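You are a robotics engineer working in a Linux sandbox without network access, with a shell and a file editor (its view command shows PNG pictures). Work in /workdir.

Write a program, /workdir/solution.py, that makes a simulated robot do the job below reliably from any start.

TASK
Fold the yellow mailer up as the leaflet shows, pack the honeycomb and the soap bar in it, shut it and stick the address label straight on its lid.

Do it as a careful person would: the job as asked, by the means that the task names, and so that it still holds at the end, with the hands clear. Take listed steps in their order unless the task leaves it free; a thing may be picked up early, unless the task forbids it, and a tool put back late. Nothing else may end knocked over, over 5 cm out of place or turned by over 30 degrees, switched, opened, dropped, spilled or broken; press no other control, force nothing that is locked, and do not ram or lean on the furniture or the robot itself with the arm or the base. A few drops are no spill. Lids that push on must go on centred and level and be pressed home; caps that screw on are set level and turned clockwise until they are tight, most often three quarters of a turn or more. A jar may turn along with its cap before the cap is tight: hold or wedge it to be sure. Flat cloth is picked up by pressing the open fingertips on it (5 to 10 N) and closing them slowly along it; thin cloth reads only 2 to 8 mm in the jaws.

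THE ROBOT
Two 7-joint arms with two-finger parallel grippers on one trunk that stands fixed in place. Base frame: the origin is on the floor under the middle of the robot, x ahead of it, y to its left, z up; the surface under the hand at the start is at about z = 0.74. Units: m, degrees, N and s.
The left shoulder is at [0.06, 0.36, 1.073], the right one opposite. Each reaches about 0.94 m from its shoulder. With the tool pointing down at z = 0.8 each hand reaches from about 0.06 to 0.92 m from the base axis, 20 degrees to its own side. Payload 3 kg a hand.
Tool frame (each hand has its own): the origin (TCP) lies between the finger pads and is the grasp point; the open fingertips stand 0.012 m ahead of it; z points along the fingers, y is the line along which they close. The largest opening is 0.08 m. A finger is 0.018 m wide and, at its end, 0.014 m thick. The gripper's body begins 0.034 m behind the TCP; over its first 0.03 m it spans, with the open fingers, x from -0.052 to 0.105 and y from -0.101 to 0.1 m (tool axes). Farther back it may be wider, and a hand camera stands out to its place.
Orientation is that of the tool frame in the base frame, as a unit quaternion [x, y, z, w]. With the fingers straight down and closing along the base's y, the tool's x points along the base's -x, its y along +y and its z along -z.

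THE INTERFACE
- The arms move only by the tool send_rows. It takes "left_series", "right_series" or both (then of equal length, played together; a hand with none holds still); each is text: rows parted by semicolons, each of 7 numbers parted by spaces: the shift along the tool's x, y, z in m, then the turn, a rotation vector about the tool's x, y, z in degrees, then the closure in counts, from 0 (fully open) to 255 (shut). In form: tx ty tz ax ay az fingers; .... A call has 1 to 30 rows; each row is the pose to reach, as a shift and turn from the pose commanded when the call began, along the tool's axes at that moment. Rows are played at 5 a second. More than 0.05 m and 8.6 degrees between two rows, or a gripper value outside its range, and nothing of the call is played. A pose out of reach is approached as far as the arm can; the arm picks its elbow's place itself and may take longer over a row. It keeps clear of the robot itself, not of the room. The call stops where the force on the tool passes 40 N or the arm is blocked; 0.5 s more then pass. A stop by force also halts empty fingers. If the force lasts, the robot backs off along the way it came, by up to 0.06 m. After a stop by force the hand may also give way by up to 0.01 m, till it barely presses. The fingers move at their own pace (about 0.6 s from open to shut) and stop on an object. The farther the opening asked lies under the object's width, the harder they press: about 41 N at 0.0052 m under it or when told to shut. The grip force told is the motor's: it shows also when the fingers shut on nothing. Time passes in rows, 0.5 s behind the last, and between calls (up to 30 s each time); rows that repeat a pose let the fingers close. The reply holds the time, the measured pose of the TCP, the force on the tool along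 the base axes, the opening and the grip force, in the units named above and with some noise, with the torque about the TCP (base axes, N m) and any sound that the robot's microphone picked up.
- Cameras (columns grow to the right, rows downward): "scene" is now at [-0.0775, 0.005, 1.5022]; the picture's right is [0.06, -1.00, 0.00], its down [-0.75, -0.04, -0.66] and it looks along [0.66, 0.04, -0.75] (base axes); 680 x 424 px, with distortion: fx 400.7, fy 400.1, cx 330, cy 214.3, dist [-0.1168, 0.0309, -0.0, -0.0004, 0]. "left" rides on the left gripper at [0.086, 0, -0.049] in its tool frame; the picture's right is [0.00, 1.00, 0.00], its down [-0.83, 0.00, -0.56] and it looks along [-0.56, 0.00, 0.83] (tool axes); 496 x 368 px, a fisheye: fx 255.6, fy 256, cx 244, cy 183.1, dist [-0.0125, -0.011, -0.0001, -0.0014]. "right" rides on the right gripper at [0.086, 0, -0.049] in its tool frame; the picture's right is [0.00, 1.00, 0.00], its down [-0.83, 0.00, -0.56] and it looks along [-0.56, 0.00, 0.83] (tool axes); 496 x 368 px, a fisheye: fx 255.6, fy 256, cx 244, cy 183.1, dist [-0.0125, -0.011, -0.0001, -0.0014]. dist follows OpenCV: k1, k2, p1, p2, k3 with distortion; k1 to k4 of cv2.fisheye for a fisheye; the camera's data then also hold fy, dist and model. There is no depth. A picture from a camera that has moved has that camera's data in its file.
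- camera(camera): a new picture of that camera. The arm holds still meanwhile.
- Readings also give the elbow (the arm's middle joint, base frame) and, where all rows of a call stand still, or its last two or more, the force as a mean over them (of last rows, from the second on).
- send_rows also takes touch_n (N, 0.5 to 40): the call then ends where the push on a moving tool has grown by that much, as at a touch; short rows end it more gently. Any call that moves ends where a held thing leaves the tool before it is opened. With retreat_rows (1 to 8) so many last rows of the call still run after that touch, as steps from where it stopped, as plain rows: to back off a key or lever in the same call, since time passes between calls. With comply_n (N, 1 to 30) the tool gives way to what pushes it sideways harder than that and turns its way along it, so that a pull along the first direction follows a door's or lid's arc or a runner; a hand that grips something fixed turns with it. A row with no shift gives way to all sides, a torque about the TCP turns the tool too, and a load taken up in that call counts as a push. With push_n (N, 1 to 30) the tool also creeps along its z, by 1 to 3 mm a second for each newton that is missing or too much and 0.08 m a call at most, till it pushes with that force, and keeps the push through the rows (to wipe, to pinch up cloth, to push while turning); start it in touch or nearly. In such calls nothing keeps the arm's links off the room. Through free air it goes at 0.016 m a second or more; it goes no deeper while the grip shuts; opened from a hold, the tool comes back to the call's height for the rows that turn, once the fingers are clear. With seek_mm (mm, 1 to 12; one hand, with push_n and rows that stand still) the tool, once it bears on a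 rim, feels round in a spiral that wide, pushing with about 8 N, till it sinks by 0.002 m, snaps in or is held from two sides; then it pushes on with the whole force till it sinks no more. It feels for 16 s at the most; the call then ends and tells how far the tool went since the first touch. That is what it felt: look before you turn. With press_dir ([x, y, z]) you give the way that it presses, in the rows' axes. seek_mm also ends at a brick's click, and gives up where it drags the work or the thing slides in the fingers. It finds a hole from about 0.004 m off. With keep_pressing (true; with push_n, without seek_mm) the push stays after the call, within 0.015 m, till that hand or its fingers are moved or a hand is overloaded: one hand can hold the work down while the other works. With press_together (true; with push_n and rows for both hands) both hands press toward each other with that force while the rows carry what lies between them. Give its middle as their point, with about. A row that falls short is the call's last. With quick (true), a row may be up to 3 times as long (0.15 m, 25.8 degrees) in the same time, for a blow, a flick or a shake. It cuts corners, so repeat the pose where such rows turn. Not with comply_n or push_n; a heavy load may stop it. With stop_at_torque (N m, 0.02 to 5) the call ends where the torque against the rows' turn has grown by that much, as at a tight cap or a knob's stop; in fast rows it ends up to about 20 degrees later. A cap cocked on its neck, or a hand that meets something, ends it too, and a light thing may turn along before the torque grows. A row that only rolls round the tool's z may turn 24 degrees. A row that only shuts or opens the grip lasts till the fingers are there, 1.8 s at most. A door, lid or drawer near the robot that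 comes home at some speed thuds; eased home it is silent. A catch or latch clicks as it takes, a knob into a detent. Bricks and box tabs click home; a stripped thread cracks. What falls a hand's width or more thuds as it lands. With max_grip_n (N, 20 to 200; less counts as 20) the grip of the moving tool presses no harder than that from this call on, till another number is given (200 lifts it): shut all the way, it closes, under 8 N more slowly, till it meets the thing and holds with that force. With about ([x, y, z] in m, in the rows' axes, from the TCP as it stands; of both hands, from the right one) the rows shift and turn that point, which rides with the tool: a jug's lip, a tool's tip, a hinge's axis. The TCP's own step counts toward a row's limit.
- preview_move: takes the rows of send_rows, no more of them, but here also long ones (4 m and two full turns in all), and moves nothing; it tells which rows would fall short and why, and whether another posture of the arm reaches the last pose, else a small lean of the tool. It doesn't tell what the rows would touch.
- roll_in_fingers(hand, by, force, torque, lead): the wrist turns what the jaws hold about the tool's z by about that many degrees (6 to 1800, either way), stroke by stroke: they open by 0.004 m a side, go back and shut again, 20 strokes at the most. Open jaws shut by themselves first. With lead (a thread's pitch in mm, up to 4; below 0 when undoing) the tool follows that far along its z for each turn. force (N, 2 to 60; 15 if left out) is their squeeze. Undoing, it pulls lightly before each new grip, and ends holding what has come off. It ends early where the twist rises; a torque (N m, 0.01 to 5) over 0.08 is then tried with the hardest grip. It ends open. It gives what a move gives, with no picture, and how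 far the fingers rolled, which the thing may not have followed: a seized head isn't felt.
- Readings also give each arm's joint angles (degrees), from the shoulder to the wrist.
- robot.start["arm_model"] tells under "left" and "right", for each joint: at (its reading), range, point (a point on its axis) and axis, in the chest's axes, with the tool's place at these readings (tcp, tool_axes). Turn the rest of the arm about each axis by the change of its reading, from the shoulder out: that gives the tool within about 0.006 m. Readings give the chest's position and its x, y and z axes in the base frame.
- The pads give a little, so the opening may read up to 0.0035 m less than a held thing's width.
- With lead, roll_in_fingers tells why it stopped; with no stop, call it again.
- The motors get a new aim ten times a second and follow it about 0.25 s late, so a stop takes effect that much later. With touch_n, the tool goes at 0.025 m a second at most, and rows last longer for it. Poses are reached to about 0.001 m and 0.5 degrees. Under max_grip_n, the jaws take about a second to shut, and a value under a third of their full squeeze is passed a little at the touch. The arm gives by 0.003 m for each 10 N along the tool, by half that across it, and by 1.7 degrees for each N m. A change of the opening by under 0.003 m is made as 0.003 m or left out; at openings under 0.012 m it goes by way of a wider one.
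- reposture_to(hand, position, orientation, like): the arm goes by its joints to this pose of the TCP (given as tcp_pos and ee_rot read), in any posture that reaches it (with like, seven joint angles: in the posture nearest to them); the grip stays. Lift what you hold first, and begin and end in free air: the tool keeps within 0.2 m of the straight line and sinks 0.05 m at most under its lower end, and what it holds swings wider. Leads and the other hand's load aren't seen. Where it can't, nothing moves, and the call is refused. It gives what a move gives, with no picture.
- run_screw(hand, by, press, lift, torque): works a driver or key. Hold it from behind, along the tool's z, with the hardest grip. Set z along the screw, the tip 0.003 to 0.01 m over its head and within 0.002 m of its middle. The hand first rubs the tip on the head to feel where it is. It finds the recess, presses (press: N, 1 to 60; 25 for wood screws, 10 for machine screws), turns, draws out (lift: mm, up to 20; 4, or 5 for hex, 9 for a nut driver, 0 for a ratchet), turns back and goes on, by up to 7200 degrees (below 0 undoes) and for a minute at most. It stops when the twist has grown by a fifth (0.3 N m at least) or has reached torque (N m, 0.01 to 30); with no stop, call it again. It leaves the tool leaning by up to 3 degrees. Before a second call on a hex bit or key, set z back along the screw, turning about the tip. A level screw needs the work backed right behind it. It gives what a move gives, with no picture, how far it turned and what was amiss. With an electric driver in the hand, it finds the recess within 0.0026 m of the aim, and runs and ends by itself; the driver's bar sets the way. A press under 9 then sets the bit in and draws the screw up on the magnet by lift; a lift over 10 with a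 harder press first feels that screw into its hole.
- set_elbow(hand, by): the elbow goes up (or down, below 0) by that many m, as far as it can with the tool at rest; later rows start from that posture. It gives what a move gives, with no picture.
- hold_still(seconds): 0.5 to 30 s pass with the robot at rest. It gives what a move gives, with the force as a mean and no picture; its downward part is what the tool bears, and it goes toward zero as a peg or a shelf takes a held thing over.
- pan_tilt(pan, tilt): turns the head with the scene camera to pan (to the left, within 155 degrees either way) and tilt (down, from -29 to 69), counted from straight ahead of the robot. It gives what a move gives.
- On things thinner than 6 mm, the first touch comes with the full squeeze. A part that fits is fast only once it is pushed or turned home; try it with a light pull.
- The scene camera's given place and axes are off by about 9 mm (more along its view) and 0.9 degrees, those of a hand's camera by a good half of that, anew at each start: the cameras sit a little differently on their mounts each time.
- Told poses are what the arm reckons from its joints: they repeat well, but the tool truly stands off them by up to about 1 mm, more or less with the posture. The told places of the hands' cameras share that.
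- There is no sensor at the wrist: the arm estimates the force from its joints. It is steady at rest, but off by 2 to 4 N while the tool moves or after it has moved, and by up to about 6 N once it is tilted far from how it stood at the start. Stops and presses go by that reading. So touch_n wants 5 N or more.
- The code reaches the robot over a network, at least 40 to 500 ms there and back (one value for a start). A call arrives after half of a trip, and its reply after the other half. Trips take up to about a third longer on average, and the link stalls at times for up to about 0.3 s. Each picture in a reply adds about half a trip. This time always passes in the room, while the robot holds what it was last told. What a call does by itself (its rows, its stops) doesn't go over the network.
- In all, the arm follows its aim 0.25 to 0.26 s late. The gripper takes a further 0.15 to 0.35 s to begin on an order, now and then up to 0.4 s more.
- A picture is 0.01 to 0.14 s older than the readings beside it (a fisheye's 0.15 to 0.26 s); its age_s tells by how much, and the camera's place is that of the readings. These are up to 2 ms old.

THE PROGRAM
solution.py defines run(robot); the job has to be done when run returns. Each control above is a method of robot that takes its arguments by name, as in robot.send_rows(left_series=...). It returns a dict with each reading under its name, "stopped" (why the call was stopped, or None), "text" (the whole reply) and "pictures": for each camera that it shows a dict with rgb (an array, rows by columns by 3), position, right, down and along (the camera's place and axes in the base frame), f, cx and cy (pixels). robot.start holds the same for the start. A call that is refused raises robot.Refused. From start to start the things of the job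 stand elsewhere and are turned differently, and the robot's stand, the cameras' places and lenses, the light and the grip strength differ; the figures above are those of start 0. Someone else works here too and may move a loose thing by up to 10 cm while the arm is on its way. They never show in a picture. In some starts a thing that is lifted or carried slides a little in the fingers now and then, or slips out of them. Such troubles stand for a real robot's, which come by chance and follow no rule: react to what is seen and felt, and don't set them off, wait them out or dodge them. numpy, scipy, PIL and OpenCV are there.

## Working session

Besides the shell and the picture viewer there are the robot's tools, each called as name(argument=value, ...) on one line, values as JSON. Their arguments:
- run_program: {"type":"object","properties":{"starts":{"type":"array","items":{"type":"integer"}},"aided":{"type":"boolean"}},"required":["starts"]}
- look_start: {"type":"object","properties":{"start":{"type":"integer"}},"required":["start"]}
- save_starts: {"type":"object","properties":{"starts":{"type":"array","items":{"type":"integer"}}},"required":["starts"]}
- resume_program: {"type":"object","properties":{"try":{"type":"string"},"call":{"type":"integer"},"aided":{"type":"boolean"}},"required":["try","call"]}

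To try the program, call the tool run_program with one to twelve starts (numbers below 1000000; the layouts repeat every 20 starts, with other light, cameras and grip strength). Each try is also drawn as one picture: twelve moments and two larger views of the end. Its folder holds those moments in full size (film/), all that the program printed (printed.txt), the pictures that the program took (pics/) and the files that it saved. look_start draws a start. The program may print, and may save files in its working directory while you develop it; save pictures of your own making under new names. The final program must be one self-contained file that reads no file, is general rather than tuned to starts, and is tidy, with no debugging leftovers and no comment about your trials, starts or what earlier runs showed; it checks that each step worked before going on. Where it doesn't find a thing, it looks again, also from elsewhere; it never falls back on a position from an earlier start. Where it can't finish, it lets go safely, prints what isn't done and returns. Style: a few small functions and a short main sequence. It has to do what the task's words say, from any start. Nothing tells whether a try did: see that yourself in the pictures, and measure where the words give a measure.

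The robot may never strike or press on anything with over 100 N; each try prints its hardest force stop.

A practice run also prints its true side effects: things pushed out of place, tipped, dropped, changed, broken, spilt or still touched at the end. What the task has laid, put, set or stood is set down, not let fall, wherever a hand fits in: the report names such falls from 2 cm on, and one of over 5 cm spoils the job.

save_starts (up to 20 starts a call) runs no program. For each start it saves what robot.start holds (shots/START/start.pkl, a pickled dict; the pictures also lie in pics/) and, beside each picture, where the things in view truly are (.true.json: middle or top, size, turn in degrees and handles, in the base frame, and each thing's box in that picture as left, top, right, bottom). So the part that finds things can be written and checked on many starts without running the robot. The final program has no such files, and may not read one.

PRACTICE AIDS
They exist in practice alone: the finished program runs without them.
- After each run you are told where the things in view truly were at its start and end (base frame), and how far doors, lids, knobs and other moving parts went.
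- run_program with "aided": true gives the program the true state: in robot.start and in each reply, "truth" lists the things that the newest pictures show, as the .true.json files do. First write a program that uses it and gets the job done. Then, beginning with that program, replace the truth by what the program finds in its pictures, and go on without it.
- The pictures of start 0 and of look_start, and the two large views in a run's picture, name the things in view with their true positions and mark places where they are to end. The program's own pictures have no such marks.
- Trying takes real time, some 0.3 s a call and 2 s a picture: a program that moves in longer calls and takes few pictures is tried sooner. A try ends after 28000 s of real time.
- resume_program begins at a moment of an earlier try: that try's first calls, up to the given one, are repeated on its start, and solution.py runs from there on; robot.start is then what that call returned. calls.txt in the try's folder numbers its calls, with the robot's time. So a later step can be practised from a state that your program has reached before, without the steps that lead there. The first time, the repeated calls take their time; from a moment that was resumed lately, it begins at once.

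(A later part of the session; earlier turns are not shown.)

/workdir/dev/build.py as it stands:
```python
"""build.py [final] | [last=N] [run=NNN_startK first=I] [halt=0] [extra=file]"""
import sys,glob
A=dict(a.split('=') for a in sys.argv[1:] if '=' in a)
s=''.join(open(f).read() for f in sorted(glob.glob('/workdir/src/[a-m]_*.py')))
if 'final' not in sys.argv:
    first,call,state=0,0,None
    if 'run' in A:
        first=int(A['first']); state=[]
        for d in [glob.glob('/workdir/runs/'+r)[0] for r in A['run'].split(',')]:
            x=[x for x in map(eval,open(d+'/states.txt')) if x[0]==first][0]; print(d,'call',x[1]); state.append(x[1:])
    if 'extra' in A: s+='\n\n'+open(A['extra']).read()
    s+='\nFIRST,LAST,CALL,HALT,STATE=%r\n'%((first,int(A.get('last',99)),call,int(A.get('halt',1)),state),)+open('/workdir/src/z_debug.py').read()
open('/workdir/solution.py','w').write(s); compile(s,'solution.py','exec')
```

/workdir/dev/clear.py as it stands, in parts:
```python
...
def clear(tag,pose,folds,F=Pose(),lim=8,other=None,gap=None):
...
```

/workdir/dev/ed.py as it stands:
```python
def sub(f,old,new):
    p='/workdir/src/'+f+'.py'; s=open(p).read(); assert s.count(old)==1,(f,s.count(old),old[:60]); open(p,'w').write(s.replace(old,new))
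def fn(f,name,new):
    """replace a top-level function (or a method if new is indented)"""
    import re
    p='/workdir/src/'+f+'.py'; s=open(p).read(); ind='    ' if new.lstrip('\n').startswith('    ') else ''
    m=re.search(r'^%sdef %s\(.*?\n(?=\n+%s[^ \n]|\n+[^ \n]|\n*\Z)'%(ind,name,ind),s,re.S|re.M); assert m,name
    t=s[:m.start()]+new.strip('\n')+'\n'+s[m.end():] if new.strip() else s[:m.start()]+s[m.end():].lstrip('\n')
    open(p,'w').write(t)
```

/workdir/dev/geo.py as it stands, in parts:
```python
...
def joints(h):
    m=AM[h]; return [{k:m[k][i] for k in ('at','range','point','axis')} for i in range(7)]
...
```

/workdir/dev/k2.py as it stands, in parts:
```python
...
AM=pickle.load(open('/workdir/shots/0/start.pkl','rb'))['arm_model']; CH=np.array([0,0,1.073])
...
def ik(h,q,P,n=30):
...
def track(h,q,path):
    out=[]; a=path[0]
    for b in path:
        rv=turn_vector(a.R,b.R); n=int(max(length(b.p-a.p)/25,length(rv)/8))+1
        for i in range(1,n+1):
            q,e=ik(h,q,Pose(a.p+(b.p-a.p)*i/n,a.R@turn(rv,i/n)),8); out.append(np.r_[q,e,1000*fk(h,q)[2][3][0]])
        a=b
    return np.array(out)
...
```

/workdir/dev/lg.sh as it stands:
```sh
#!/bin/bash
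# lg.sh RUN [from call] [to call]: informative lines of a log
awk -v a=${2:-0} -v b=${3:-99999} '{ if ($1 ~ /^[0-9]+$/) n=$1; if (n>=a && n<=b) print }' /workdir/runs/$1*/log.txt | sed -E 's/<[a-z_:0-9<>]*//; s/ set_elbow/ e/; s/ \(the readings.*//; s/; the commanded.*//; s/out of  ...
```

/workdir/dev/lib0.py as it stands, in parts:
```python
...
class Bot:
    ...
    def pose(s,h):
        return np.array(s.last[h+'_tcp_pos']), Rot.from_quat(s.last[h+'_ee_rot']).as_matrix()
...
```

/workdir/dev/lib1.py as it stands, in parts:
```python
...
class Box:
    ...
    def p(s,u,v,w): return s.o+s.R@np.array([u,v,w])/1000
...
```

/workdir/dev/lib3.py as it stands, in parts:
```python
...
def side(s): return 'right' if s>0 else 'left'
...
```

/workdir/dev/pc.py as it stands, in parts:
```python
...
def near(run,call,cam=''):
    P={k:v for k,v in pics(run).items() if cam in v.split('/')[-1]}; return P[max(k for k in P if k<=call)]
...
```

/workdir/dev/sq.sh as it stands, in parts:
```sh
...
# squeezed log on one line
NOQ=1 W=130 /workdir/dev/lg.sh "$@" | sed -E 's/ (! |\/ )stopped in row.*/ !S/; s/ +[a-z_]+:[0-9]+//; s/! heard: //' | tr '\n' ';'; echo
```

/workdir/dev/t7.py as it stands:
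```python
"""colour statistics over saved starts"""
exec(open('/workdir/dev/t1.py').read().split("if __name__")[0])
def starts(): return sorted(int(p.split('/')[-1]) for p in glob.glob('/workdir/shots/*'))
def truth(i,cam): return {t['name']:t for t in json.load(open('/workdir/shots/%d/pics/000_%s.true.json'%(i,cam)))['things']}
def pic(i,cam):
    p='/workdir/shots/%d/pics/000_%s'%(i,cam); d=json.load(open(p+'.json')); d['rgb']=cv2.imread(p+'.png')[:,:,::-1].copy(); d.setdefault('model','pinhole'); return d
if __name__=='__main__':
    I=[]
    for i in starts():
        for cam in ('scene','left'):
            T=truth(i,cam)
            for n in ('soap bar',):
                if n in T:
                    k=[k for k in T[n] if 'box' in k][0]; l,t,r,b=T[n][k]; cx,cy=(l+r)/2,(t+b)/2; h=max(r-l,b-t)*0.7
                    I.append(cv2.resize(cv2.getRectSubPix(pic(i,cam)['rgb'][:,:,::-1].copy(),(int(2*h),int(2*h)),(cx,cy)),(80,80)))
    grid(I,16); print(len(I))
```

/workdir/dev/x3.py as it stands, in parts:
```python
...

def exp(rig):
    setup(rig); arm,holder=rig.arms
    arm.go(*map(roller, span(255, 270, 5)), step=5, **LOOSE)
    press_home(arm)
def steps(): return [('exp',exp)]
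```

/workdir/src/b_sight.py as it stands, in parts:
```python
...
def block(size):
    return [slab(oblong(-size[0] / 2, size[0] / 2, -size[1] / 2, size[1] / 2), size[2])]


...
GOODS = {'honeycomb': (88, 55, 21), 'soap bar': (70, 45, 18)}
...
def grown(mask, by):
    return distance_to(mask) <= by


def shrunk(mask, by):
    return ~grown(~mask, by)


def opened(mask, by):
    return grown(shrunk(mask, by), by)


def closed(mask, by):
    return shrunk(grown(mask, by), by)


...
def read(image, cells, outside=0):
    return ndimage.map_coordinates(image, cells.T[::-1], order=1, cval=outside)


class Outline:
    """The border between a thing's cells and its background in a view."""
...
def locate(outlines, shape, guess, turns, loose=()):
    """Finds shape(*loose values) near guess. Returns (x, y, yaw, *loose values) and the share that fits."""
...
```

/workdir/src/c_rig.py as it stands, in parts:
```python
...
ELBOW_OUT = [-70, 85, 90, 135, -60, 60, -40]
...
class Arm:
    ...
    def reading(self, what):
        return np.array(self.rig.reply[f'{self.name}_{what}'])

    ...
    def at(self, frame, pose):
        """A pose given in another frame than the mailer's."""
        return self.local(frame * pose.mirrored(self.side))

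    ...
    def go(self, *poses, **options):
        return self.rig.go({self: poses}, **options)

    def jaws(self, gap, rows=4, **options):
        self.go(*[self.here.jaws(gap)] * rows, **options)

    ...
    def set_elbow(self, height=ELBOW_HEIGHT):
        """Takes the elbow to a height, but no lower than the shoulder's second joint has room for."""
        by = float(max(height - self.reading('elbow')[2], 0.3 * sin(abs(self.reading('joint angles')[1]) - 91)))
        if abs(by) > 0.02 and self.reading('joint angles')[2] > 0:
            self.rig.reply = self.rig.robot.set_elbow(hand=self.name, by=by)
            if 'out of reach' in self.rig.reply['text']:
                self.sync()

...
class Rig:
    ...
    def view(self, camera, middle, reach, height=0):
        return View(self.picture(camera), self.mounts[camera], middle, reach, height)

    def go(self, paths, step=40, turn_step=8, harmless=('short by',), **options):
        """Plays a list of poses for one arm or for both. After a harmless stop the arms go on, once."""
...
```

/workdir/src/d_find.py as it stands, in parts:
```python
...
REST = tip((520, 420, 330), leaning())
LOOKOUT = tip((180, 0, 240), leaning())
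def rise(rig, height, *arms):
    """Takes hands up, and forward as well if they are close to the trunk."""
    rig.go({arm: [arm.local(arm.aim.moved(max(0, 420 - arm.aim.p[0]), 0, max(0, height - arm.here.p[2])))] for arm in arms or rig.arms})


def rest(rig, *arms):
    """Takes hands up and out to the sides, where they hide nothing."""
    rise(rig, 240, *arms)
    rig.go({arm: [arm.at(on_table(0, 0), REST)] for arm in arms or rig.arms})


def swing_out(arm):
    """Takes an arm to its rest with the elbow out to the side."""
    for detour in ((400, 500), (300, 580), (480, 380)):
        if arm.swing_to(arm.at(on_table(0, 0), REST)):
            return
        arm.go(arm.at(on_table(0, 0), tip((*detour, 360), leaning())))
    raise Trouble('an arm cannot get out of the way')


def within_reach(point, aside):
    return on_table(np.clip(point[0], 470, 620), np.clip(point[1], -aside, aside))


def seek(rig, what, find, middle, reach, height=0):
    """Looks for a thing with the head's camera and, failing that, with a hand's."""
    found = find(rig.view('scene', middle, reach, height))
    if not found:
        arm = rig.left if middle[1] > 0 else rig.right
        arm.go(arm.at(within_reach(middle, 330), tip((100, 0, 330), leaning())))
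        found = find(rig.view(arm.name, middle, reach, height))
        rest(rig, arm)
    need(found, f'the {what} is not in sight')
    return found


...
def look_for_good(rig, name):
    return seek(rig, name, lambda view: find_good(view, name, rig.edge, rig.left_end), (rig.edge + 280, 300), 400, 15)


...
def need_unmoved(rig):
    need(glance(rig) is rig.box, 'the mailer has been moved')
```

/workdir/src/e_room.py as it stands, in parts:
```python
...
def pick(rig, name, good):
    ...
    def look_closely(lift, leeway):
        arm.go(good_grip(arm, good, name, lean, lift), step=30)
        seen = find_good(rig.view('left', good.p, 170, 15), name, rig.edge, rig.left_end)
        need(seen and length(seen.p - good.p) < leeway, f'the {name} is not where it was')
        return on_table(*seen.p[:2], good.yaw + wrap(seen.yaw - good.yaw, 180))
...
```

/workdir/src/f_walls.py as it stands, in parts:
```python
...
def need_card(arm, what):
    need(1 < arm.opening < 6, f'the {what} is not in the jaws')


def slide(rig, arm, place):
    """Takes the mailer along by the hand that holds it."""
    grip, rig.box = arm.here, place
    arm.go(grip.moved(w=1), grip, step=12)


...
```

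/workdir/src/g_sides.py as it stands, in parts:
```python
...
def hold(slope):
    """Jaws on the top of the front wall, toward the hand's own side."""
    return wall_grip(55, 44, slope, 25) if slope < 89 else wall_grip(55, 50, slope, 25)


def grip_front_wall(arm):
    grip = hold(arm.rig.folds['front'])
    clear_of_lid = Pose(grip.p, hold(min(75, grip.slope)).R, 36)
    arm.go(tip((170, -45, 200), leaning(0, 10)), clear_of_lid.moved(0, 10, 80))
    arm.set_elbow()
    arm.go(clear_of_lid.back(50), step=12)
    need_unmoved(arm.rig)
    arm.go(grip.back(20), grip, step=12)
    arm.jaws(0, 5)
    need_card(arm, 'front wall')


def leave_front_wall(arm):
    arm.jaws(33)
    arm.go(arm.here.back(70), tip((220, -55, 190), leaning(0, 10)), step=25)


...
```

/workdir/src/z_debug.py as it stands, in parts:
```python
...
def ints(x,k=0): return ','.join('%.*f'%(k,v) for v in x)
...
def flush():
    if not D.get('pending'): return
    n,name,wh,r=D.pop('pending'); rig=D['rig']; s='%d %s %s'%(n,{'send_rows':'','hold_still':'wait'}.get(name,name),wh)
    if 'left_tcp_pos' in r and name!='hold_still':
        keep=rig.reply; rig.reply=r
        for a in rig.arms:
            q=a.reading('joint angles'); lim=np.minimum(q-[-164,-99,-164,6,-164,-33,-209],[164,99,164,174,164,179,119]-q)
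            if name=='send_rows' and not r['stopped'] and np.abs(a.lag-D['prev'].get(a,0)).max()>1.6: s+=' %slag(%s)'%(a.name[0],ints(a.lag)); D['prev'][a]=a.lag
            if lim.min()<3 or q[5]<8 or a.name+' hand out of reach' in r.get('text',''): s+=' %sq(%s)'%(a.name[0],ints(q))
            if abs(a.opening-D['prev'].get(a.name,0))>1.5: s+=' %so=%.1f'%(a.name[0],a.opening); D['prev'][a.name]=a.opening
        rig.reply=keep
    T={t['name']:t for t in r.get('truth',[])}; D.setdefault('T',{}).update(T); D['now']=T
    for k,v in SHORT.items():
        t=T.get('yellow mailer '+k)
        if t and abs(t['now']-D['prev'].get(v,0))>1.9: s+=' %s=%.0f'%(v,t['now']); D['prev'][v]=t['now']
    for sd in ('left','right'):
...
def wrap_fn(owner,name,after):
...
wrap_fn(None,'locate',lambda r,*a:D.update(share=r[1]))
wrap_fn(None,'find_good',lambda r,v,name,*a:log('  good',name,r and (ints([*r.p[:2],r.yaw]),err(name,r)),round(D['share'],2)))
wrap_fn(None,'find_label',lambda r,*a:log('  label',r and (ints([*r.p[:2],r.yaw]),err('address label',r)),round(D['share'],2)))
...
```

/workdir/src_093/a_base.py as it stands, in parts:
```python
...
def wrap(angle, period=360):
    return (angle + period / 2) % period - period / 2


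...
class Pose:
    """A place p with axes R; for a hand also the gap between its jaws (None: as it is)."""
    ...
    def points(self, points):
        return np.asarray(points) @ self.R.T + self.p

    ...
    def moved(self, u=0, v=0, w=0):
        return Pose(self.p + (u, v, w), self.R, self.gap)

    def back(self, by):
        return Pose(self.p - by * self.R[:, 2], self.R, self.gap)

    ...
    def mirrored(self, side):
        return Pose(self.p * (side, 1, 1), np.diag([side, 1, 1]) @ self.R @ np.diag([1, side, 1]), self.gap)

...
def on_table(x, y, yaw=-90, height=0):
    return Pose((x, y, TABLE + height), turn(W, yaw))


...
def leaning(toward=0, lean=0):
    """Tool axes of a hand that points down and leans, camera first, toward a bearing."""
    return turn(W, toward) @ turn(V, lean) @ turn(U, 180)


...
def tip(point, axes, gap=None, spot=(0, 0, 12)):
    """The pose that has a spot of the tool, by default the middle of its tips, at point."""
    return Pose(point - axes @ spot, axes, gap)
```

View /tmp/m.png

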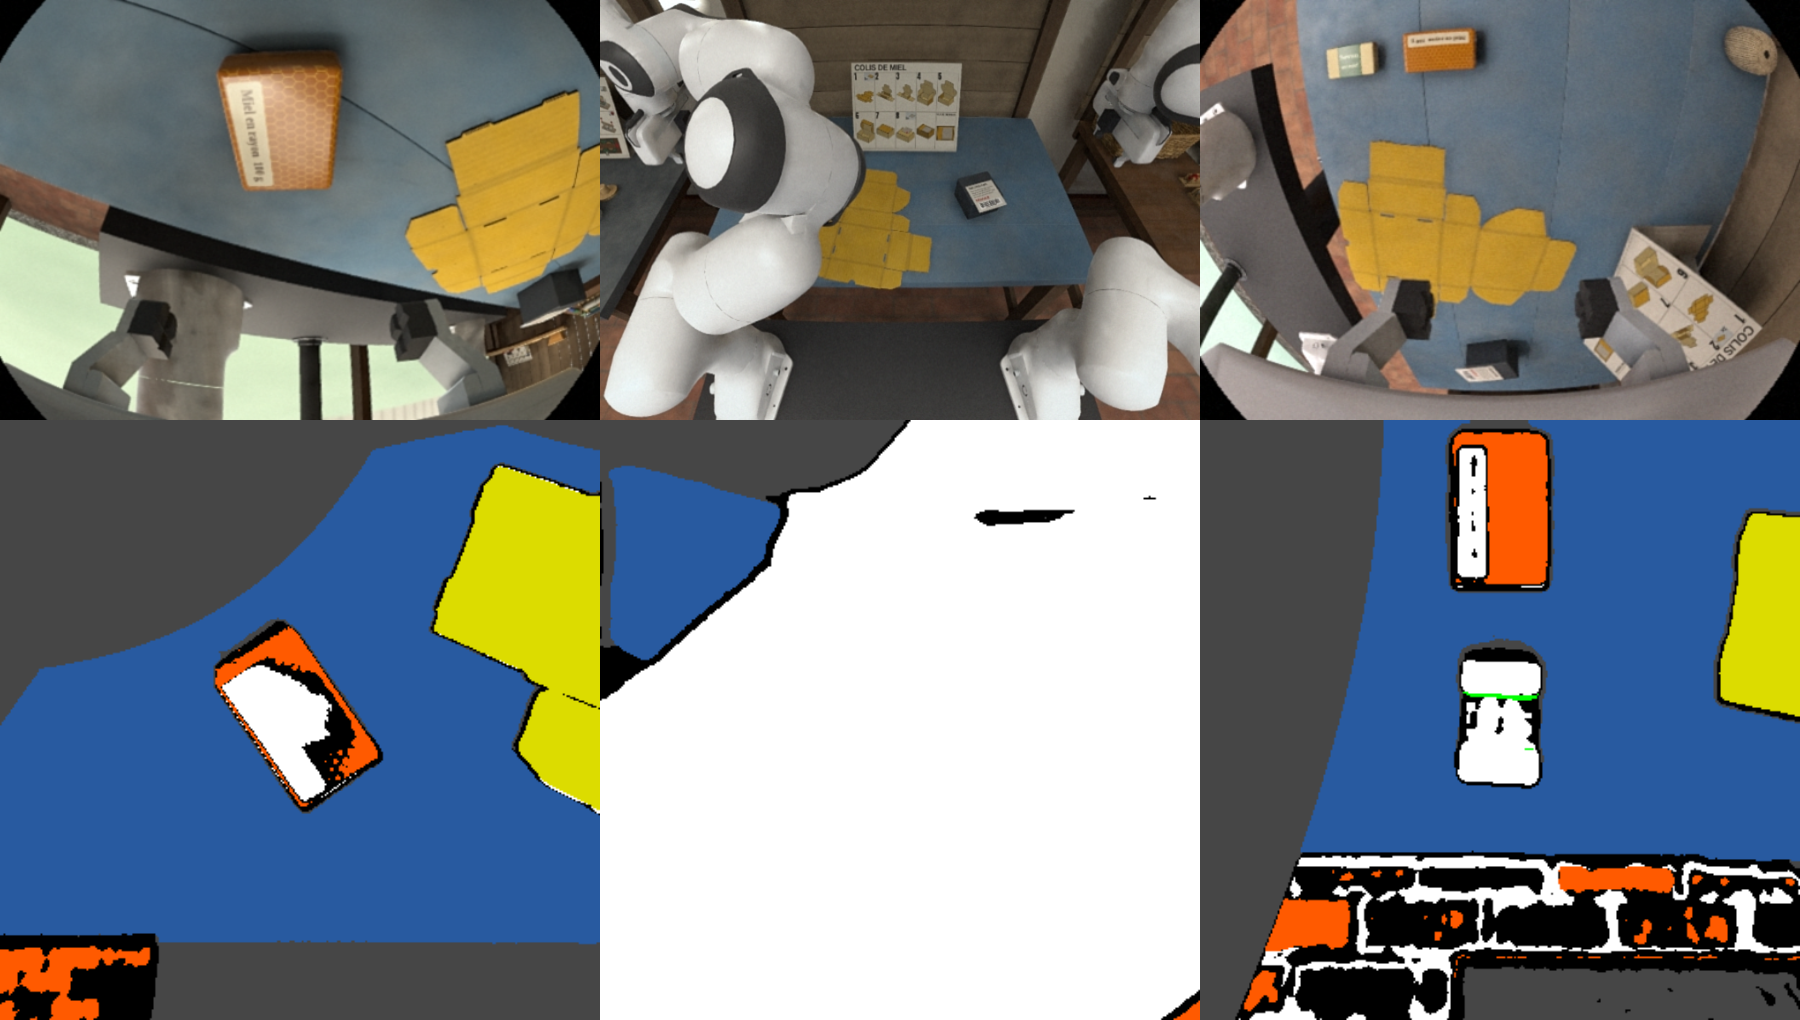

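```bash
cd /workdir && cat > /tmp/a.py <<'E'
exec(open('/workdir/dev/k2.py').read())
np.set_printoptions(linewidth=200,suppress=True,precision=0)
print(AM['left']['point'],AM['left']['axis'],AM['left']['at'],AM['left']['tcp'])
def Wd(B,p,side=-1): return B*p.mirrored(side)
for B in (on_table(524,224),on_table(524,94),on_table(560,150)):
  for like in (ELBOW_OUT,[-50,50,70,135,-70,30,-30]):
    g=hold(63); path=[Wd(B,p) for p in (g,g.back(70),tip((220,-55,190),leaning(0,10)))]
    q,e=ik('left',like,path[0],80); Q=track('left',q,path); print(B.p); print(Q[[0,3,6,-1]])
E
python3 /tmp/a.py; ls runs/102_start108; sed -n 300,310p runs/102_start108/calls.txt
```

```text
[[0.06, 0.36, 0.0], [0.06, 0.36, 0.0], [0.019, 0.3608, 0.3133], [0.1007, 0.358, 0.324], [0.4378, 0.3466, 0.1226], [0.4378, 0.3466, 0.1226], [0.5257, 0.3437, 0.0156]] [[0.0, 0.0, -1.0], [0.0206, 0.9998, 0.0], [0.1298, -0.0027, -0.9915], [0.0349, 0.9994, 0.0019], [-0.7313, 0.0242, 0.6816], [0.0334, 0.9994, 0.0003], [0.0001, -0.0003, 1.0]] [1.18, -7.46, 0.82, 140.43, 0.13, 47.04, 1.76] [0.5257, 0.3437, -0.0844]
[524. 224. 740.]
[[ -98.   82.   58.  153. -128.   33.  -30.    0.   86.  686. 1075.]
 [-109.   70.   65.  162. -116.   28.  -37.    0.   31.  677. 1147.]
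 [-114.   59.   82.  161.  -81.   33.  -54.    0.   21.  647. 1224.]
 [-114.   56.   98.  146.  -54.   62.  -66.    0.   31.  627. 1259.]]
[524. 224. 740.]
[[ -79.   58.   55.  147. -142.   13.    4.    0.  181.  636. 1199.]
 [ -90.   44.   62.  153. -138.    3.    4.    0.  133.  607. 1273.]
 [ -49.   15.   27.  143. -133.  -24.   19.    0.  187.  450. 1360.]
 [ -25.   13.    7.  128. -164.  -33.   59.   66.  199.  416. 1363.]]
[524.  94. 740.]
[[ -72.   82.   62.  149. -139.   41.   -0.    0.  227.  641. 1080.]
 [ -83.   73.   69.  159. -131.   38.   -3.    0.  174.  660. 1136.]
 [ -91.   61.   81.  159.  -96.   36.  -22.    0.  137.  644. 1215.]
 [ -99.   59.   99.  148.  -58.   61.  -46.    0.  101.  635. 1245.]]
[524.  94. 740.]
[[ -58.   60.   59.  144. -145.   26.   26.    0.  276.  571. 1197.]
 [ -70.   48.   69.  153. -140.   19.   26.    0.  218.  574. 1262.]
 [ -33.   12.   31.  147. -118.  -16.   23.    0.  194.  397. 1368.]
 [ -11.   11.   10.  129. -164.  -33.   76.   52.  202.  373. 1367.]]
[560. 150. 740.]
[[ -80.   83.   62.  146. -132.   36.  -14.    0.  187.  661. 1075.]
 [ -90.   73.   68.  155. -123.   33.  -18.    0.  135.  672. 1134.]
 [ -96.   62.   80.  155.  -89.   35.  -37.    0.  112.  652. 1210.]
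 [ -99.   58.   95.  142.  -57.   63.  -54.    0.  100.  635. 1245.]]
[560. 150. 740.]
[[ -64.   60.   57.  140. -140.   18.   14.    0.  251.  596. 1193.]
 [ -75.   47.   64.  149. -136.   11.   14.    0.  198.  588. 1262.]
 [ -26.   16.   16.  138. -127.  -22.   27.    0.  215.  409. 1356.]
 [ -15.   15.    7.  124. -164.  -33.   70.   66.  219.  392. 1356.]]
calls.txt
film
film.png
log.txt
pics
printed.txt
solution.py
states.txt
300 449.5 s camera
301 451.6 s send_rows
302 453.6 s send_rows
303 457.4 s send_rows
304 458.7 s set_elbow
305 460.5 s send_rows
306 463.9 s send_rows
307 464.9 s set_elbow
308 465.7 s send_rows
309 466.7 s set_elbow
310 467.5 s send_rows
```

```bash
cd /workdir && python3 - <<'E'
exec(open('dev/ed.py').read())
sub('z_debug',"""        keep=rig.reply; rig.reply=r
""","""        keep=rig.reply; rig.reply=r
        open('q.txt','a').write('%d %s %s '%(n,name[:5],wh or '-')+' '.join('%s e%.0f'%(ints(a.reading('joint angles')),1000*a.reading('elbow')[2]) for a in rig.arms)+'\\n')
""")
open('dev/x4.py','w').write('''def exp(rig):
    rise(rig,330)
    for a in rig.arms: swing_out(a)
    arm=rig.left
    for new in (0,1):
        rig.box=on_table(524,94)
        rig.go({a: [a.at(within_reach(rig.box.points((0, 40, 0)), 250), LOOKOUT)] for a in rig.arms})
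        grip=hold(63); clear=Pose(grip.p, hold(75).R, 36)
        arm.go(tip((170, -45, 200), leaning(0, 10)), clear.moved(0, 10, 80))
        arm.set_elbow()
        arm.go(clear.back(50), step=12)
        arm.go(grip.back(20), grip, step=12)
        slide(rig,arm,on_table(524,224))
        if new:
            rig.reply=rig.robot.set_elbow(hand='left',by=-0.1); print(rig.reply['text'][-400:])
            rig.reply=rig.robot.set_elbow(hand='left',by=-0.1)
            arm.go(grip.back(20),clear.back(50))
            arm.go(clear.moved(0,10,80))
            arm.go(tip((220, -55, 190), leaning(0, 10)))
        else:
            with suppress(Trouble): leave_front_wall(arm)
            swing_out(arm)
def steps(): return [('exp',exp)]
''')
E
python3 dev/build.py extra=dev/x4.py
```

```text
(no output)
```

run_program(starts=[108], aided=true)

```text
start 108: the program ran to its end; ended at 57 s after 31 calls; force stops 0; side effects: none; picture: runs/103_start108/film.png
truly, at the start (base frame, m): yellow mailer middle [0.436, 0.03, 0.741], turned 4.0 degrees; honeycomb middle [0.359, 0.374, 0.75], turned 87.0 degrees; yellow mailer inside top [0.435, 0.034, 0.743], turned 4.0 degrees; soap bar middle [0.613, 0.251, 0.749], turned -25.0 degrees; address label middle [0.349, -0.254, 0.815], turned -120.0 degrees; yellow mailer right front ear middle [0.554, -0.054, 0.741], turned to -0.0 degrees (shut 90.0, open 0.0); yellow mailer front wall middle [0.442, -0.062, 0.741], turned to 0.0 degrees (shut 90.0, open 0.0); leaflet middle [0.815, -0.01, 0.873], turned -96.0 degrees; yellow mailer right outer wall middle [0.555, 0.038, 0.741], turned to 0.0 degrees (shut 90.0, open 0.0); yellow mailer right wall top middle [0.59, 0.04, 0.741], turned to 0.0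 degrees (shut 90.0, open 0.0); label feeder middle [0.378, -0.271, 0.777], turned -120.0 degrees; yellow mailer right inner wall middle [0.625, 0.042, 0.741], turned to 0.0 degrees (shut 90.0, open 0.0); yellow mailer right lid wing middle [0.524, 0.222, 0.741], turned to 0.0 degrees (shut 90.0, open 0.0); yellow mailer tuck flap middle [0.418, 0.302, 0.741], turned to -0.0 degrees (shut 90.0, open 0.0); yellow mailer lid middle [0.424, 0.214, 0.741], turned to -0.0 degrees (shut 90.0, open 0.0); yellow mailer right back ear middle [0.542, 0.129, 0.741], turned to 0.0 degrees (shut 90.0, open 0.0)
truly, at the end (base frame, m): yellow mailer middle [0.436, 0.03, 0.741], turned 4.0 degrees; honeycomb middle [0.359, 0.374, 0.75], turned 87.0 degrees; yellow mailer inside top [0.435, 0.034, 0.743], turned 4.0 degrees; soap bar middle [0.613, 0.251, 0.749], turned -25.0 degrees; address label middle [0.349, -0.254, 0.815], turned -120.0 degrees; yellow mailer right front ear middle [0.554, -0.054, 0.741], turned to -0.0 degrees (shut 90.0, open 0.0); yellow mailer tuck flap middle [0.418, 0.302, 0.741], turned to -0.0 degrees (shut 90.0, open 0.0); yellow mailer right outer wall middle [0.555, 0.038, 0.741], turned to 0.0 degrees (shut 90.0, open 0.0); yellow mailer front wall middle [0.442, -0.062, 0.741], turned to 0.0 degrees (shut 90.0, open 0.0); yellow mailer right wall top middle [0.59, 0.04, 0.741], turned to 0.0 degrees (shut 90.0, open 0.0); yellow mailer right inner wall middle [0.625, 0.042, 0.741], turned to 0.0 degrees (shut 90.0, open 0.0); leaflet middle [0.815, -0.01, 0.873], turned -96.0 degrees; yellow mailer right lid wing middle [0.524, 0.222, 0.741], turned to 0.0 degrees (shut 90.0, open 0.0); yellow mailer lid middle [0.424, 0.214, 0.741], turned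 to -0.0 degrees (shut 90.0, open 0.0); yellow mailer right back ear middle [0.542, 0.129, 0.741], turned to 0.0 degrees (shut 90.0, open 0.0); label feeder middle [0.378, -0.271, 0.777], turned -120.0 degrees
truly, parts that move: yellow mailer right front ear turns from 90 (shut) to 0 (open) degrees: -0 at the start, -0 to -0 on the way, -0 at the end; yellow mailer front wall turns from 90 (shut) to 0 (open) degrees: 0 at the start, 0 to 0 on the way, 0 at the end; yellow mailer right outer wall turns from 90 (shut) to 0 (open) degrees: 0 at the start, 0 to 0 on the way, 0 at the end; yellow mailer right wall top turns from 90 (shut) to 0 (open) degrees: 0 at the start, 0 to 0 on the way, 0 at the end; yellow mailer right inner wall turns from 90 (shut) to 0 (open) degrees: 0 at the start, 0 to 0 on the way, 0 at the end; yellow mailer right lid wing turns from 90 (shut) to 0 (open) degrees: 0 at the start, 0 to 0 on the way, 0 at the end; yellow mailer tuck flap turns from 90 (shut) to 0 (open) degrees: -0 at the start, -0 to -0 on the way, -0 at the end; yellow mailer lid turns from 90 (shut) to 0 (open) degrees: -0 at the start, -0 to -0 on the way, -0 at the end
ight_ee_rot: [-0.705, 0.709, -0.001, 0.0]
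right_contact_force: [0.2, -1.1, -0.4]
right_moment: [0.11, 0.11, 0.02]
right_opening: 0.08
right_finger_force: 0.0
right_joint angles: [-44.4, 61.0, 91.4, 113.7, -62.8, 80.0, -22.4]
right_elbow: [0.3148, -0.494, 1.228]
chest position: [0.0001, -0.0, 1.0731]
chest axes: [[1.0, 0.0001, 0.0], [-0.0001, 1.0, 0.0], [0.0, 0.0, 1.0]]
head pan, tilt: [-3.9, 57.4]
```

```bash
cd /workdir && cut -d' ' -f1-5 runs/103_start108/q.txt; grep '!' runs/103_start108/log.txt | cut -c1-200 | head -5
```

```text
1 send_ exp:1373 3,-4,2,124,0,60,5 e1394
2 repos swing_out:596 -116,82,121,138,-61,104,-62 e1157
3 repos swing_out:596 -116,82,121,138,-61,104,-62 e1157
4 send_ exp:1378 -73,69,100,126,-68,85,-36 e1199
5 send_ exp:1380 -76,81,77,151,-105,48,-15 e1104
6 set_e exp:1380 -78,88,78,151,-108,55,-17 e1065
7 send_ exp:1382 -80,80,70,153,-112,45,-15 e1099
8 set_e exp:1382 -84,91,70,154,-115,54,-19 e1041
9 send_ exp:1383 -75,87,62,149,-139,45,-5 e1050
10 send_ exp:1384 -90,71,57,150,-132,24,-18 e1132
11 set_e exp:1384 -102,88,57,154,-128,39,-35 e1041
12 send_ leave_front_wall:977 -102,88,57,154,-128,39,-35 e1041
13 send_ leave_front_wall:978 -116,65,90,156,-70,50,-59 e1209
14 set_e leave_front_wall:978 -116,90,90,155,-84,72,-54 e1075
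15 send_ leave_front_wall:978 -110,80,98,144,-69,81,-57 e1140
16 repos swing_out:596 -116,82,121,138,-61,104,-62 e1157
17 send_ exp:1378 -72,69,99,126,-67,86,-36 e1199
18 send_ exp:1380 -77,81,77,151,-105,48,-15 e1103
19 set_e exp:1380 -78,88,77,151,-107,54,-17 e1064
20 send_ exp:1382 -80,80,70,153,-112,44,-15 e1099
21 set_e exp:1382 -84,90,70,154,-114,54,-19 e1042
22 send_ exp:1383 -75,87,62,150,-139,44,-5 e1053
23 send_ exp:1384 -90,71,57,150,-131,24,-18 e1133
24 set_e exp:1384 -102,88,57,154,-128,39,-36 e1041
25 set_e exp:1386 -110,99,56,156,-128,49,-44 e979
26 set_e exp:1387 -110,99,56,156,-128,49,-44 e980
27 send_ exp:1388 -106,81,69,158,-100,46,-44 e1092
28 set_e exp:1388 -109,88,69,158,-103,53,-45 e1054
29 send_ exp:1389 -101,82,77,156,-95,49,-40 e1100
30 set_e exp:1389 -103,88,76,156,-98,55,-41 e1062
31 send_ exp:1390 -111,75,98,144,-66,78,-58 e1165
25 set_elbow exp:1386 lq(-110,99,56,156,-128,49,-44) ! left hand out of reach, approached as far as the arm can: row 1
26 set_elbow exp:1387 lq(-110,99,56,156,-128,49,-44) ! left hand out of reach, approached as far as the arm can: row 1
```

```bash
cd /workdir && python3 - <<'E'
exec(open('dev/ed.py').read())
fn('b_sight','find_good','''
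def off_card(view):
    return ~grown(shrunk(view.card, 12), 16)


def fit_good(view, name, near, edge):
    """The pose of a good that lies near a point, going by its shape, or None."""
    free = off_card(view)
    around = np.hypot(view.x - near[0], view.y - near[1]) < (60 if name == 'soap bar' else 85)
    thing = ndimage.binary_fill_holes(closed(view.warm & free & around & (view.x > edge), 3))
    place, share = locate([Outline(view, thing, view.table | ~free)], lambda: block(GOODS[name]), (*near[:2], 0), range(0, 180, 10))
    return on_table(*place[:2], wrap(place[2] + 60, 180) - 60) if share > 0.62 else None


def find_good(view, name, edge, left_end):
    """The pose of the honeycomb or the soap bar anywhere on the table, going by its colours, or None."""
    free = off_card(view) & (view.x > edge) & (view.x < edge + 520) & (view.y < left_end)
    green = opened(view.green & free, 2)
    if name == 'soap bar':
        blobs, _ = ndimage.label(opened(closed(view.warm & ~view.orange & free, 6), 12))
        size, soapy = (np.bincount(blobs.ravel(), ((blobs > 0) & cells).ravel()) for cells in (True, view.white | green))
        mark = ((size < 6500) & (soapy > 500))[blobs] * np.float32(0.5 + green)
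    else:
        mark = np.float32(opened(view.orange & free, 2) & ~grown(green, 25))
    density = cv2.blur(mark, (41, 41))
    peak = np.unravel_index(density.argmax(), density.shape)
    return fit_good(view, name, (view.x[peak], view.y[peak]), edge) if density.max() > 0.2 else None
''')
sub('e_room',"find_good(rig.view('left', good.p, 170, 15), name, rig.edge, rig.left_end)","fit_good(rig.view('left', good.p, 170, 15), name, good.p, rig.edge)")
sub('z_debug',"wrap_fn(None,'find_good'","wrap_fn(None,'fit_good'")
fn('d_find','rest','''
def rest(rig, *arms):
    """Takes hands up and out to the sides, with the elbows out, where they hide nothing."""
    for arm in arms or rig.arms:
        with suppress(Trouble):
            rise(rig, 240, arm)
            if arm.low_elbow:
                arm.go(arm.at(on_table(0, 0), REST))
        swing_out(arm)
''')
sub('d_find','''    """Takes an arm to its rest with the elbow out to the side."""
''','''    """Takes an arm to its rest by its joints."""
''')
sub('d_find','''            rest(rig, arm)
        with suppress(Trouble):
            swing_out(arm)
''','''            rest(rig, arm)
''')
fn('g_sides','grip_front_wall','''
def way_onto(grip):
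    """The open hand's way down to the front wall, clear of the lid."""
    upright = Pose(grip.p, hold(75).R)
    return [pose.jaws(36) for pose in (tip((190, -50, 200), leaning(0, 10)), upright.moved(0, 10, 80), upright.back(50), grip.back(20), grip)]


def grip_front_wall(arm):
    way = way_onto(hold(arm.rig.folds['front']))
    arm.go(*way[:2])
    arm.set_elbow()
    arm.go(way[2], step=12)
    need_unmoved(arm.rig)
    arm.go(*way[3:], step=12)
    arm.jaws(0, 5)
    need_card(arm, 'front wall')
''')
E
grep -n "clear_of_lid" -r src_093 | head -3; sed -n '/^def hold(/,/^def bring/p' src/g_sides.py
```

```text
src_093/g_sides.py:41:    clear_of_lid = Pose(grip.p, hold(min(75, grip.slope)).R, 36)
src_093/g_sides.py:42:    arm.go(clear_of_lid.moved(80, -30, 170), clear_of_lid.moved(w=80))
src_093/g_sides.py:44:    arm.go(clear_of_lid.back(50), step=12)
def hold(slope):
    """Jaws on the top of the front wall, toward the hand's own side."""
    return wall_grip(55, 44, slope, 25) if slope < 89 else wall_grip(55, 50, slope, 25)


def way_onto(grip):
    """The open hand's way down to the front wall, clear of the lid."""
    upright = Pose(grip.p, hold(75).R)
    return [pose.jaws(36) for pose in (tip((190, -50, 200), leaning(0, 10)), upright.moved(0, 10, 80), upright.back(50), grip.back(20), grip)]


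def grip_front_wall(arm):
    way = way_onto(hold(arm.rig.folds['front']))
    arm.go(*way[:2])
    arm.set_elbow()
    arm.go(way[2], step=12)
    need_unmoved(arm.rig)
    arm.go(*way[3:], step=12)
    arm.jaws(0, 5)
    need_card(arm, 'front wall')


def leave_front_wall(arm):
    arm.jaws(33)
    arm.go(arm.here.back(70), tip((220, -55, 190), leaning(0, 10)), step=25)


def bring(rig, side):
```

```bash
cd /workdir && python3 - <<'E'
exec(open('dev/ed.py').read())
fn('g_sides','leave_front_wall','''
def leave_front_wall(arm):
    arm.jaws(36)
    for pose in way_onto(arm.here)[-2::-1]:
        arm.set_elbow()
        arm.go(pose, step=25)
''')
E
python3 dev/build.py halt=0; timeout 550 python3 dev/t8.py 2>&1 | tail -8; for s in 103 119 200 204; do echo == $s; NOQ=1 W=120 dev/lg.sh 102_start$s | grep -E 'press_home|roll_in' | awk '/ro=2[01].[0-9]/{f=1} /lo=1[01]/{f=1} f' | sed -E 's/ +(press_home|roll_in)//; s/! heard: //; s/ (! |\/ )stopped in row.*/ !S/; s/ [lr]lag\([^)]*\)//g; s/ [LR]i=[0-9]*//' | grep ' ' | tr '\n' ';'; echo; done
```

```text
201 scene soap bar [461.24  78.88]
233 scene honeycomb [999   0]
246 scene soap bar [81.4   2.44]
254 left honeycomb [183.94  64.74]
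('scene', 'honeycomb') 78 [[2.92, 5.07, 16.52, 36.02], [0.01, 0.21, 1.72, 4.49]]
('scene', 'soap bar') 77 [[4.06, 5.88, 17.74, 39.36], [0.05, 0.19, 0.97, 2.79]]
('left', 'honeycomb') 48 [[1.07, 1.56, 5.17, 12.1], [0.0, 0.01, 0.39, 2.54]]
('left', 'soap bar') 70 [[0.73, 1.8, 5.94, 11.8], [0.01, 0.08, 0.56, 2.02]]
== 103
454:1073 lo=10.9 B=85 lbe=90 tab(79.9,5.5,89.9) !S;455:1073 rfe=-2 tab(81.0,5.6,89.9) box(1,4,2,-1,0);456:1093 lo=22.0 Lt=66 tab(73.8,6.5,89.5);457:1094 lo=12.3 tab(80.5,5.7,90.0);458:1095 tab(81.9,5.7,90.1);459:1096 F=89 rbe=92;461:1097 box(1,2,1,-1,0);464:1097 Lt=69;465:1097 tab(81.9,5.3,90.0);466:1097 Lt=74 tab(81.9,4.9,89.9);467:1097 Lt=80 tab(81.7,4.2,89.7) click, click;468 wait:1097 B=87;469:1101 lo=23.8 tab(80.9,4.3,89.6);470:1103 Lt=90 tab(81.9,3.1,89.8);472:1103 tab(81.9,3.0,90.4);474:1104 lo=29.7 tab(80.9,3.1,89.5);568:1070 ro=60.2;576:1071 rfe=90 Ro=90 Rt=42;578:1073 ro=53.9 Rt=76;579 e:1073;580:1073 ro=46.2 Ro=88 Rt=99;582:1073 ro=30.1;583:1073 ro=21.3 rbe=90;584:1073 box(2,-1,1,-0,0);585:1077 ro=28.3;586:1078 ro=18.9 Rt=85 tab(66.7,5.8,89.1);587:1077 ro=25.2 Rt=70 tab(80.3,5.5,89.9) box(-0,-1,2,-0,0);588:1078 ro=9.5 tab(82.0,5.3,89.9);589:1093 ro=22.4 tab(80.5,5.5,89.9);590:1094 ro=11.9;591:1095 ro=13.6;593 e:1096 F=89;602:1100 Rt=79 tab(81.9,4.3,90.1);603:1093 ro=21.7 tab(80.8,4.3,89.6);604:1094 ro=12.3 tab(81.9,4.2,89.7) click, click;605:1095 Rt=81;614:1097 Rt=84 tab(82.0,3.8,89.7);615:1097 Rt=87;616:1097 Rt=90 tab(81.9,3.1,89.6);618:1101 ro=24.1 tab(80.9,3.2,89.6);619:1103 Ro=90 tab(81.8,3.0,90.4);622:1104 ro=30.1 tab(80.8,3.2,89.6);623:1105 box(-0,-1,3,-0,2);
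== 119
453:1094 lo=11.5 tab(78.7,5.9,89.9);454:1095 tab(82.0,5.8,90.2);455:1096 F=88 B=84 rfe=-0;460:1097 Lt=68;462:1097 Lt=70 tab(82.0,5.3,90.1);463:1097 Lt=73;464 wait:1097 B=88 Lt=80 tab(81.9,4.2,89.7) click, click;465:1101 lo=23.7 tab(80.9,4.3,89.6) box(0,-3,2,-0,0);466:1103 Lt=89 tab(81.9,3.1,90.3);470:1104 lo=29.7 tab(80.9,3.3,89.5);564:1070 ro=60.0;572:1071 Ro=90 Rt=44 box(-2,1,2,-0,0);574:1073 ro=54.7 Rt=77;575 e:1073 Rt=79 box(0,1,1,-0,0);576:1073 ro=45.8 Rt=99;578:1073 ro=30.4;579:1073 ro=21.9;580:1073 rfe=90 rbe=90;581:1077 ro=27.1 Rt=97;582:1078 ro=9.2 F=89 Rt=75 tab(81.9,4.8,89.9);583:1093 ro=22.3 Rt=79 tab(80.9,4.4,89.7);584:1094 ro=11.3;585:1095 ro=13.1 Rt=81 tab(82.0,4.1,89.7) click, click;595 wait:1097;596:1101 ro=23.7 tab(80.7,4.0,89.6);597:1103 Rt=90 tab(80.7,3.0,90.4);601:1104 ro=29.9 tab(80.8,3.1,89.6);
== 200
399:1073 lo=10.6 lfe=90 tab(79.9,5.5,89.9);400:1093 lo=21.6 tab(73.0,6.5,89.5);401:1094 lo=11.8 tab(79.6,5.7,89.9);402:1095 tab(82.0,5.6,90.0);403:1096 rfe=0 box(3,1,4,-3,3);404:1097 F=89 B=86 box(3,1,3,-3,1);405:1097 box(3,0,1,-2,0);407:1097 B=84;409:1097 Lt=71 tab(82.0,5.3,90.0);411 wait:1097 Lt=80 tab(81.9,4.2,89.7) click, click;412:1101 lo=24.4 B=88 tab(80.9,4.3,89.6);413:1103 Lt=88 tab(81.8,3.2,89.7);415:1103 tab(81.9,3.0,90.3);418:1104 lo=30.5 tab(80.9,3.2,89.5);512:1070 ro=60.2;520:1071 rfe=90 Ro=90 Rt=41;522:1073 ro=54.9 Rt=75;523 e:1073;524:1073 ro=46.2 Ro=88 Rt=99;526:1073 ro=30.2;527:1073 ro=21.3 box(1,-1,1,-0,0);529:1077 ro=27.4;530:1078 ro=9.2 Rt=76 tab(81.9,4.8,89.8);531:1093 ro=22.4 Rt=79 tab(80.8,4.4,89.7) box(-1,-1,2,-0,0);532:1094 ro=11.5 tab(82.1,4.3,89.7);533:1095 ro=13.2 click, click;535 e:1096 box(1,-2,2,-0,0);543:1097 Rt=82;545:1101 ro=24.1 tab(80.8,3.9,89.6) box(-1,-2,2,-0,0);546:1103 Rt=90 tab(80.9,3.1,89.5);547:1103 tab(80.7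,3.0,90.0);550:1104 ro=30.2 tab(80.9,3.1,89.6);
== 204
441:1073 lo=11.0 lbe=90 tab(79.4,5.5,89.8) box(-0,-0,2,0,0);442:1093 lo=21.9 tab(71.3,6.8,89.5);443:1094 lo=12.5 tab(82.0,5.6,90.0);445:1096 F=88 rfe=-0 box(-0,-2,2,-1,0);451:1097 Lt=73 tab(81.9,5.0,89.9);452:1097 Lt=78 tab(81.9,4.5,89.7);453 wait:1097 Lt=80 click, click;454:1101 lo=23.8 tab(80.8,4.3,89.6);455:1103 Lt=90 tab(81.9,3.0,89.6);459:1104 lo=29.8 tab(80.8,3.0,89.6);460:1105 box(2,-2,2,-1,0);553:1070 ro=60.3;561:1071 Ro=90 Rt=42;563:1073 ro=54.7 Rt=77;565:1073 ro=45.4 Ro=88 Rt=99;567:1073 ro=30.4 rbe=90;568:1073 ro=21.4 box(1,-3,1,-1,0);569:1073 Rt=94;570:1077 ro=27.0;571:1078 ro=9.1 F=89 Rt=76 tab(82.0,4.7,89.8);572:1093 ro=22.2 Rt=79 tab(80.9,4.4,89.7) box(-1,-2,2,0,0);573:1094 ro=11.4 tab(81.7,4.3,89.7);574:1095 ro=13.1 click, click;583:1097 Rt=81;584:1097 Rt=83 tab(82.0,3.8,89.7);586:1101 ro=24.2 tab(80.9,3.8,89.6);587:1103 Ro=90 Rt=90 tab(80.9,3.0,90.2);591:1104 ro=30.1 tab(80.9,3.1,89.6);
```

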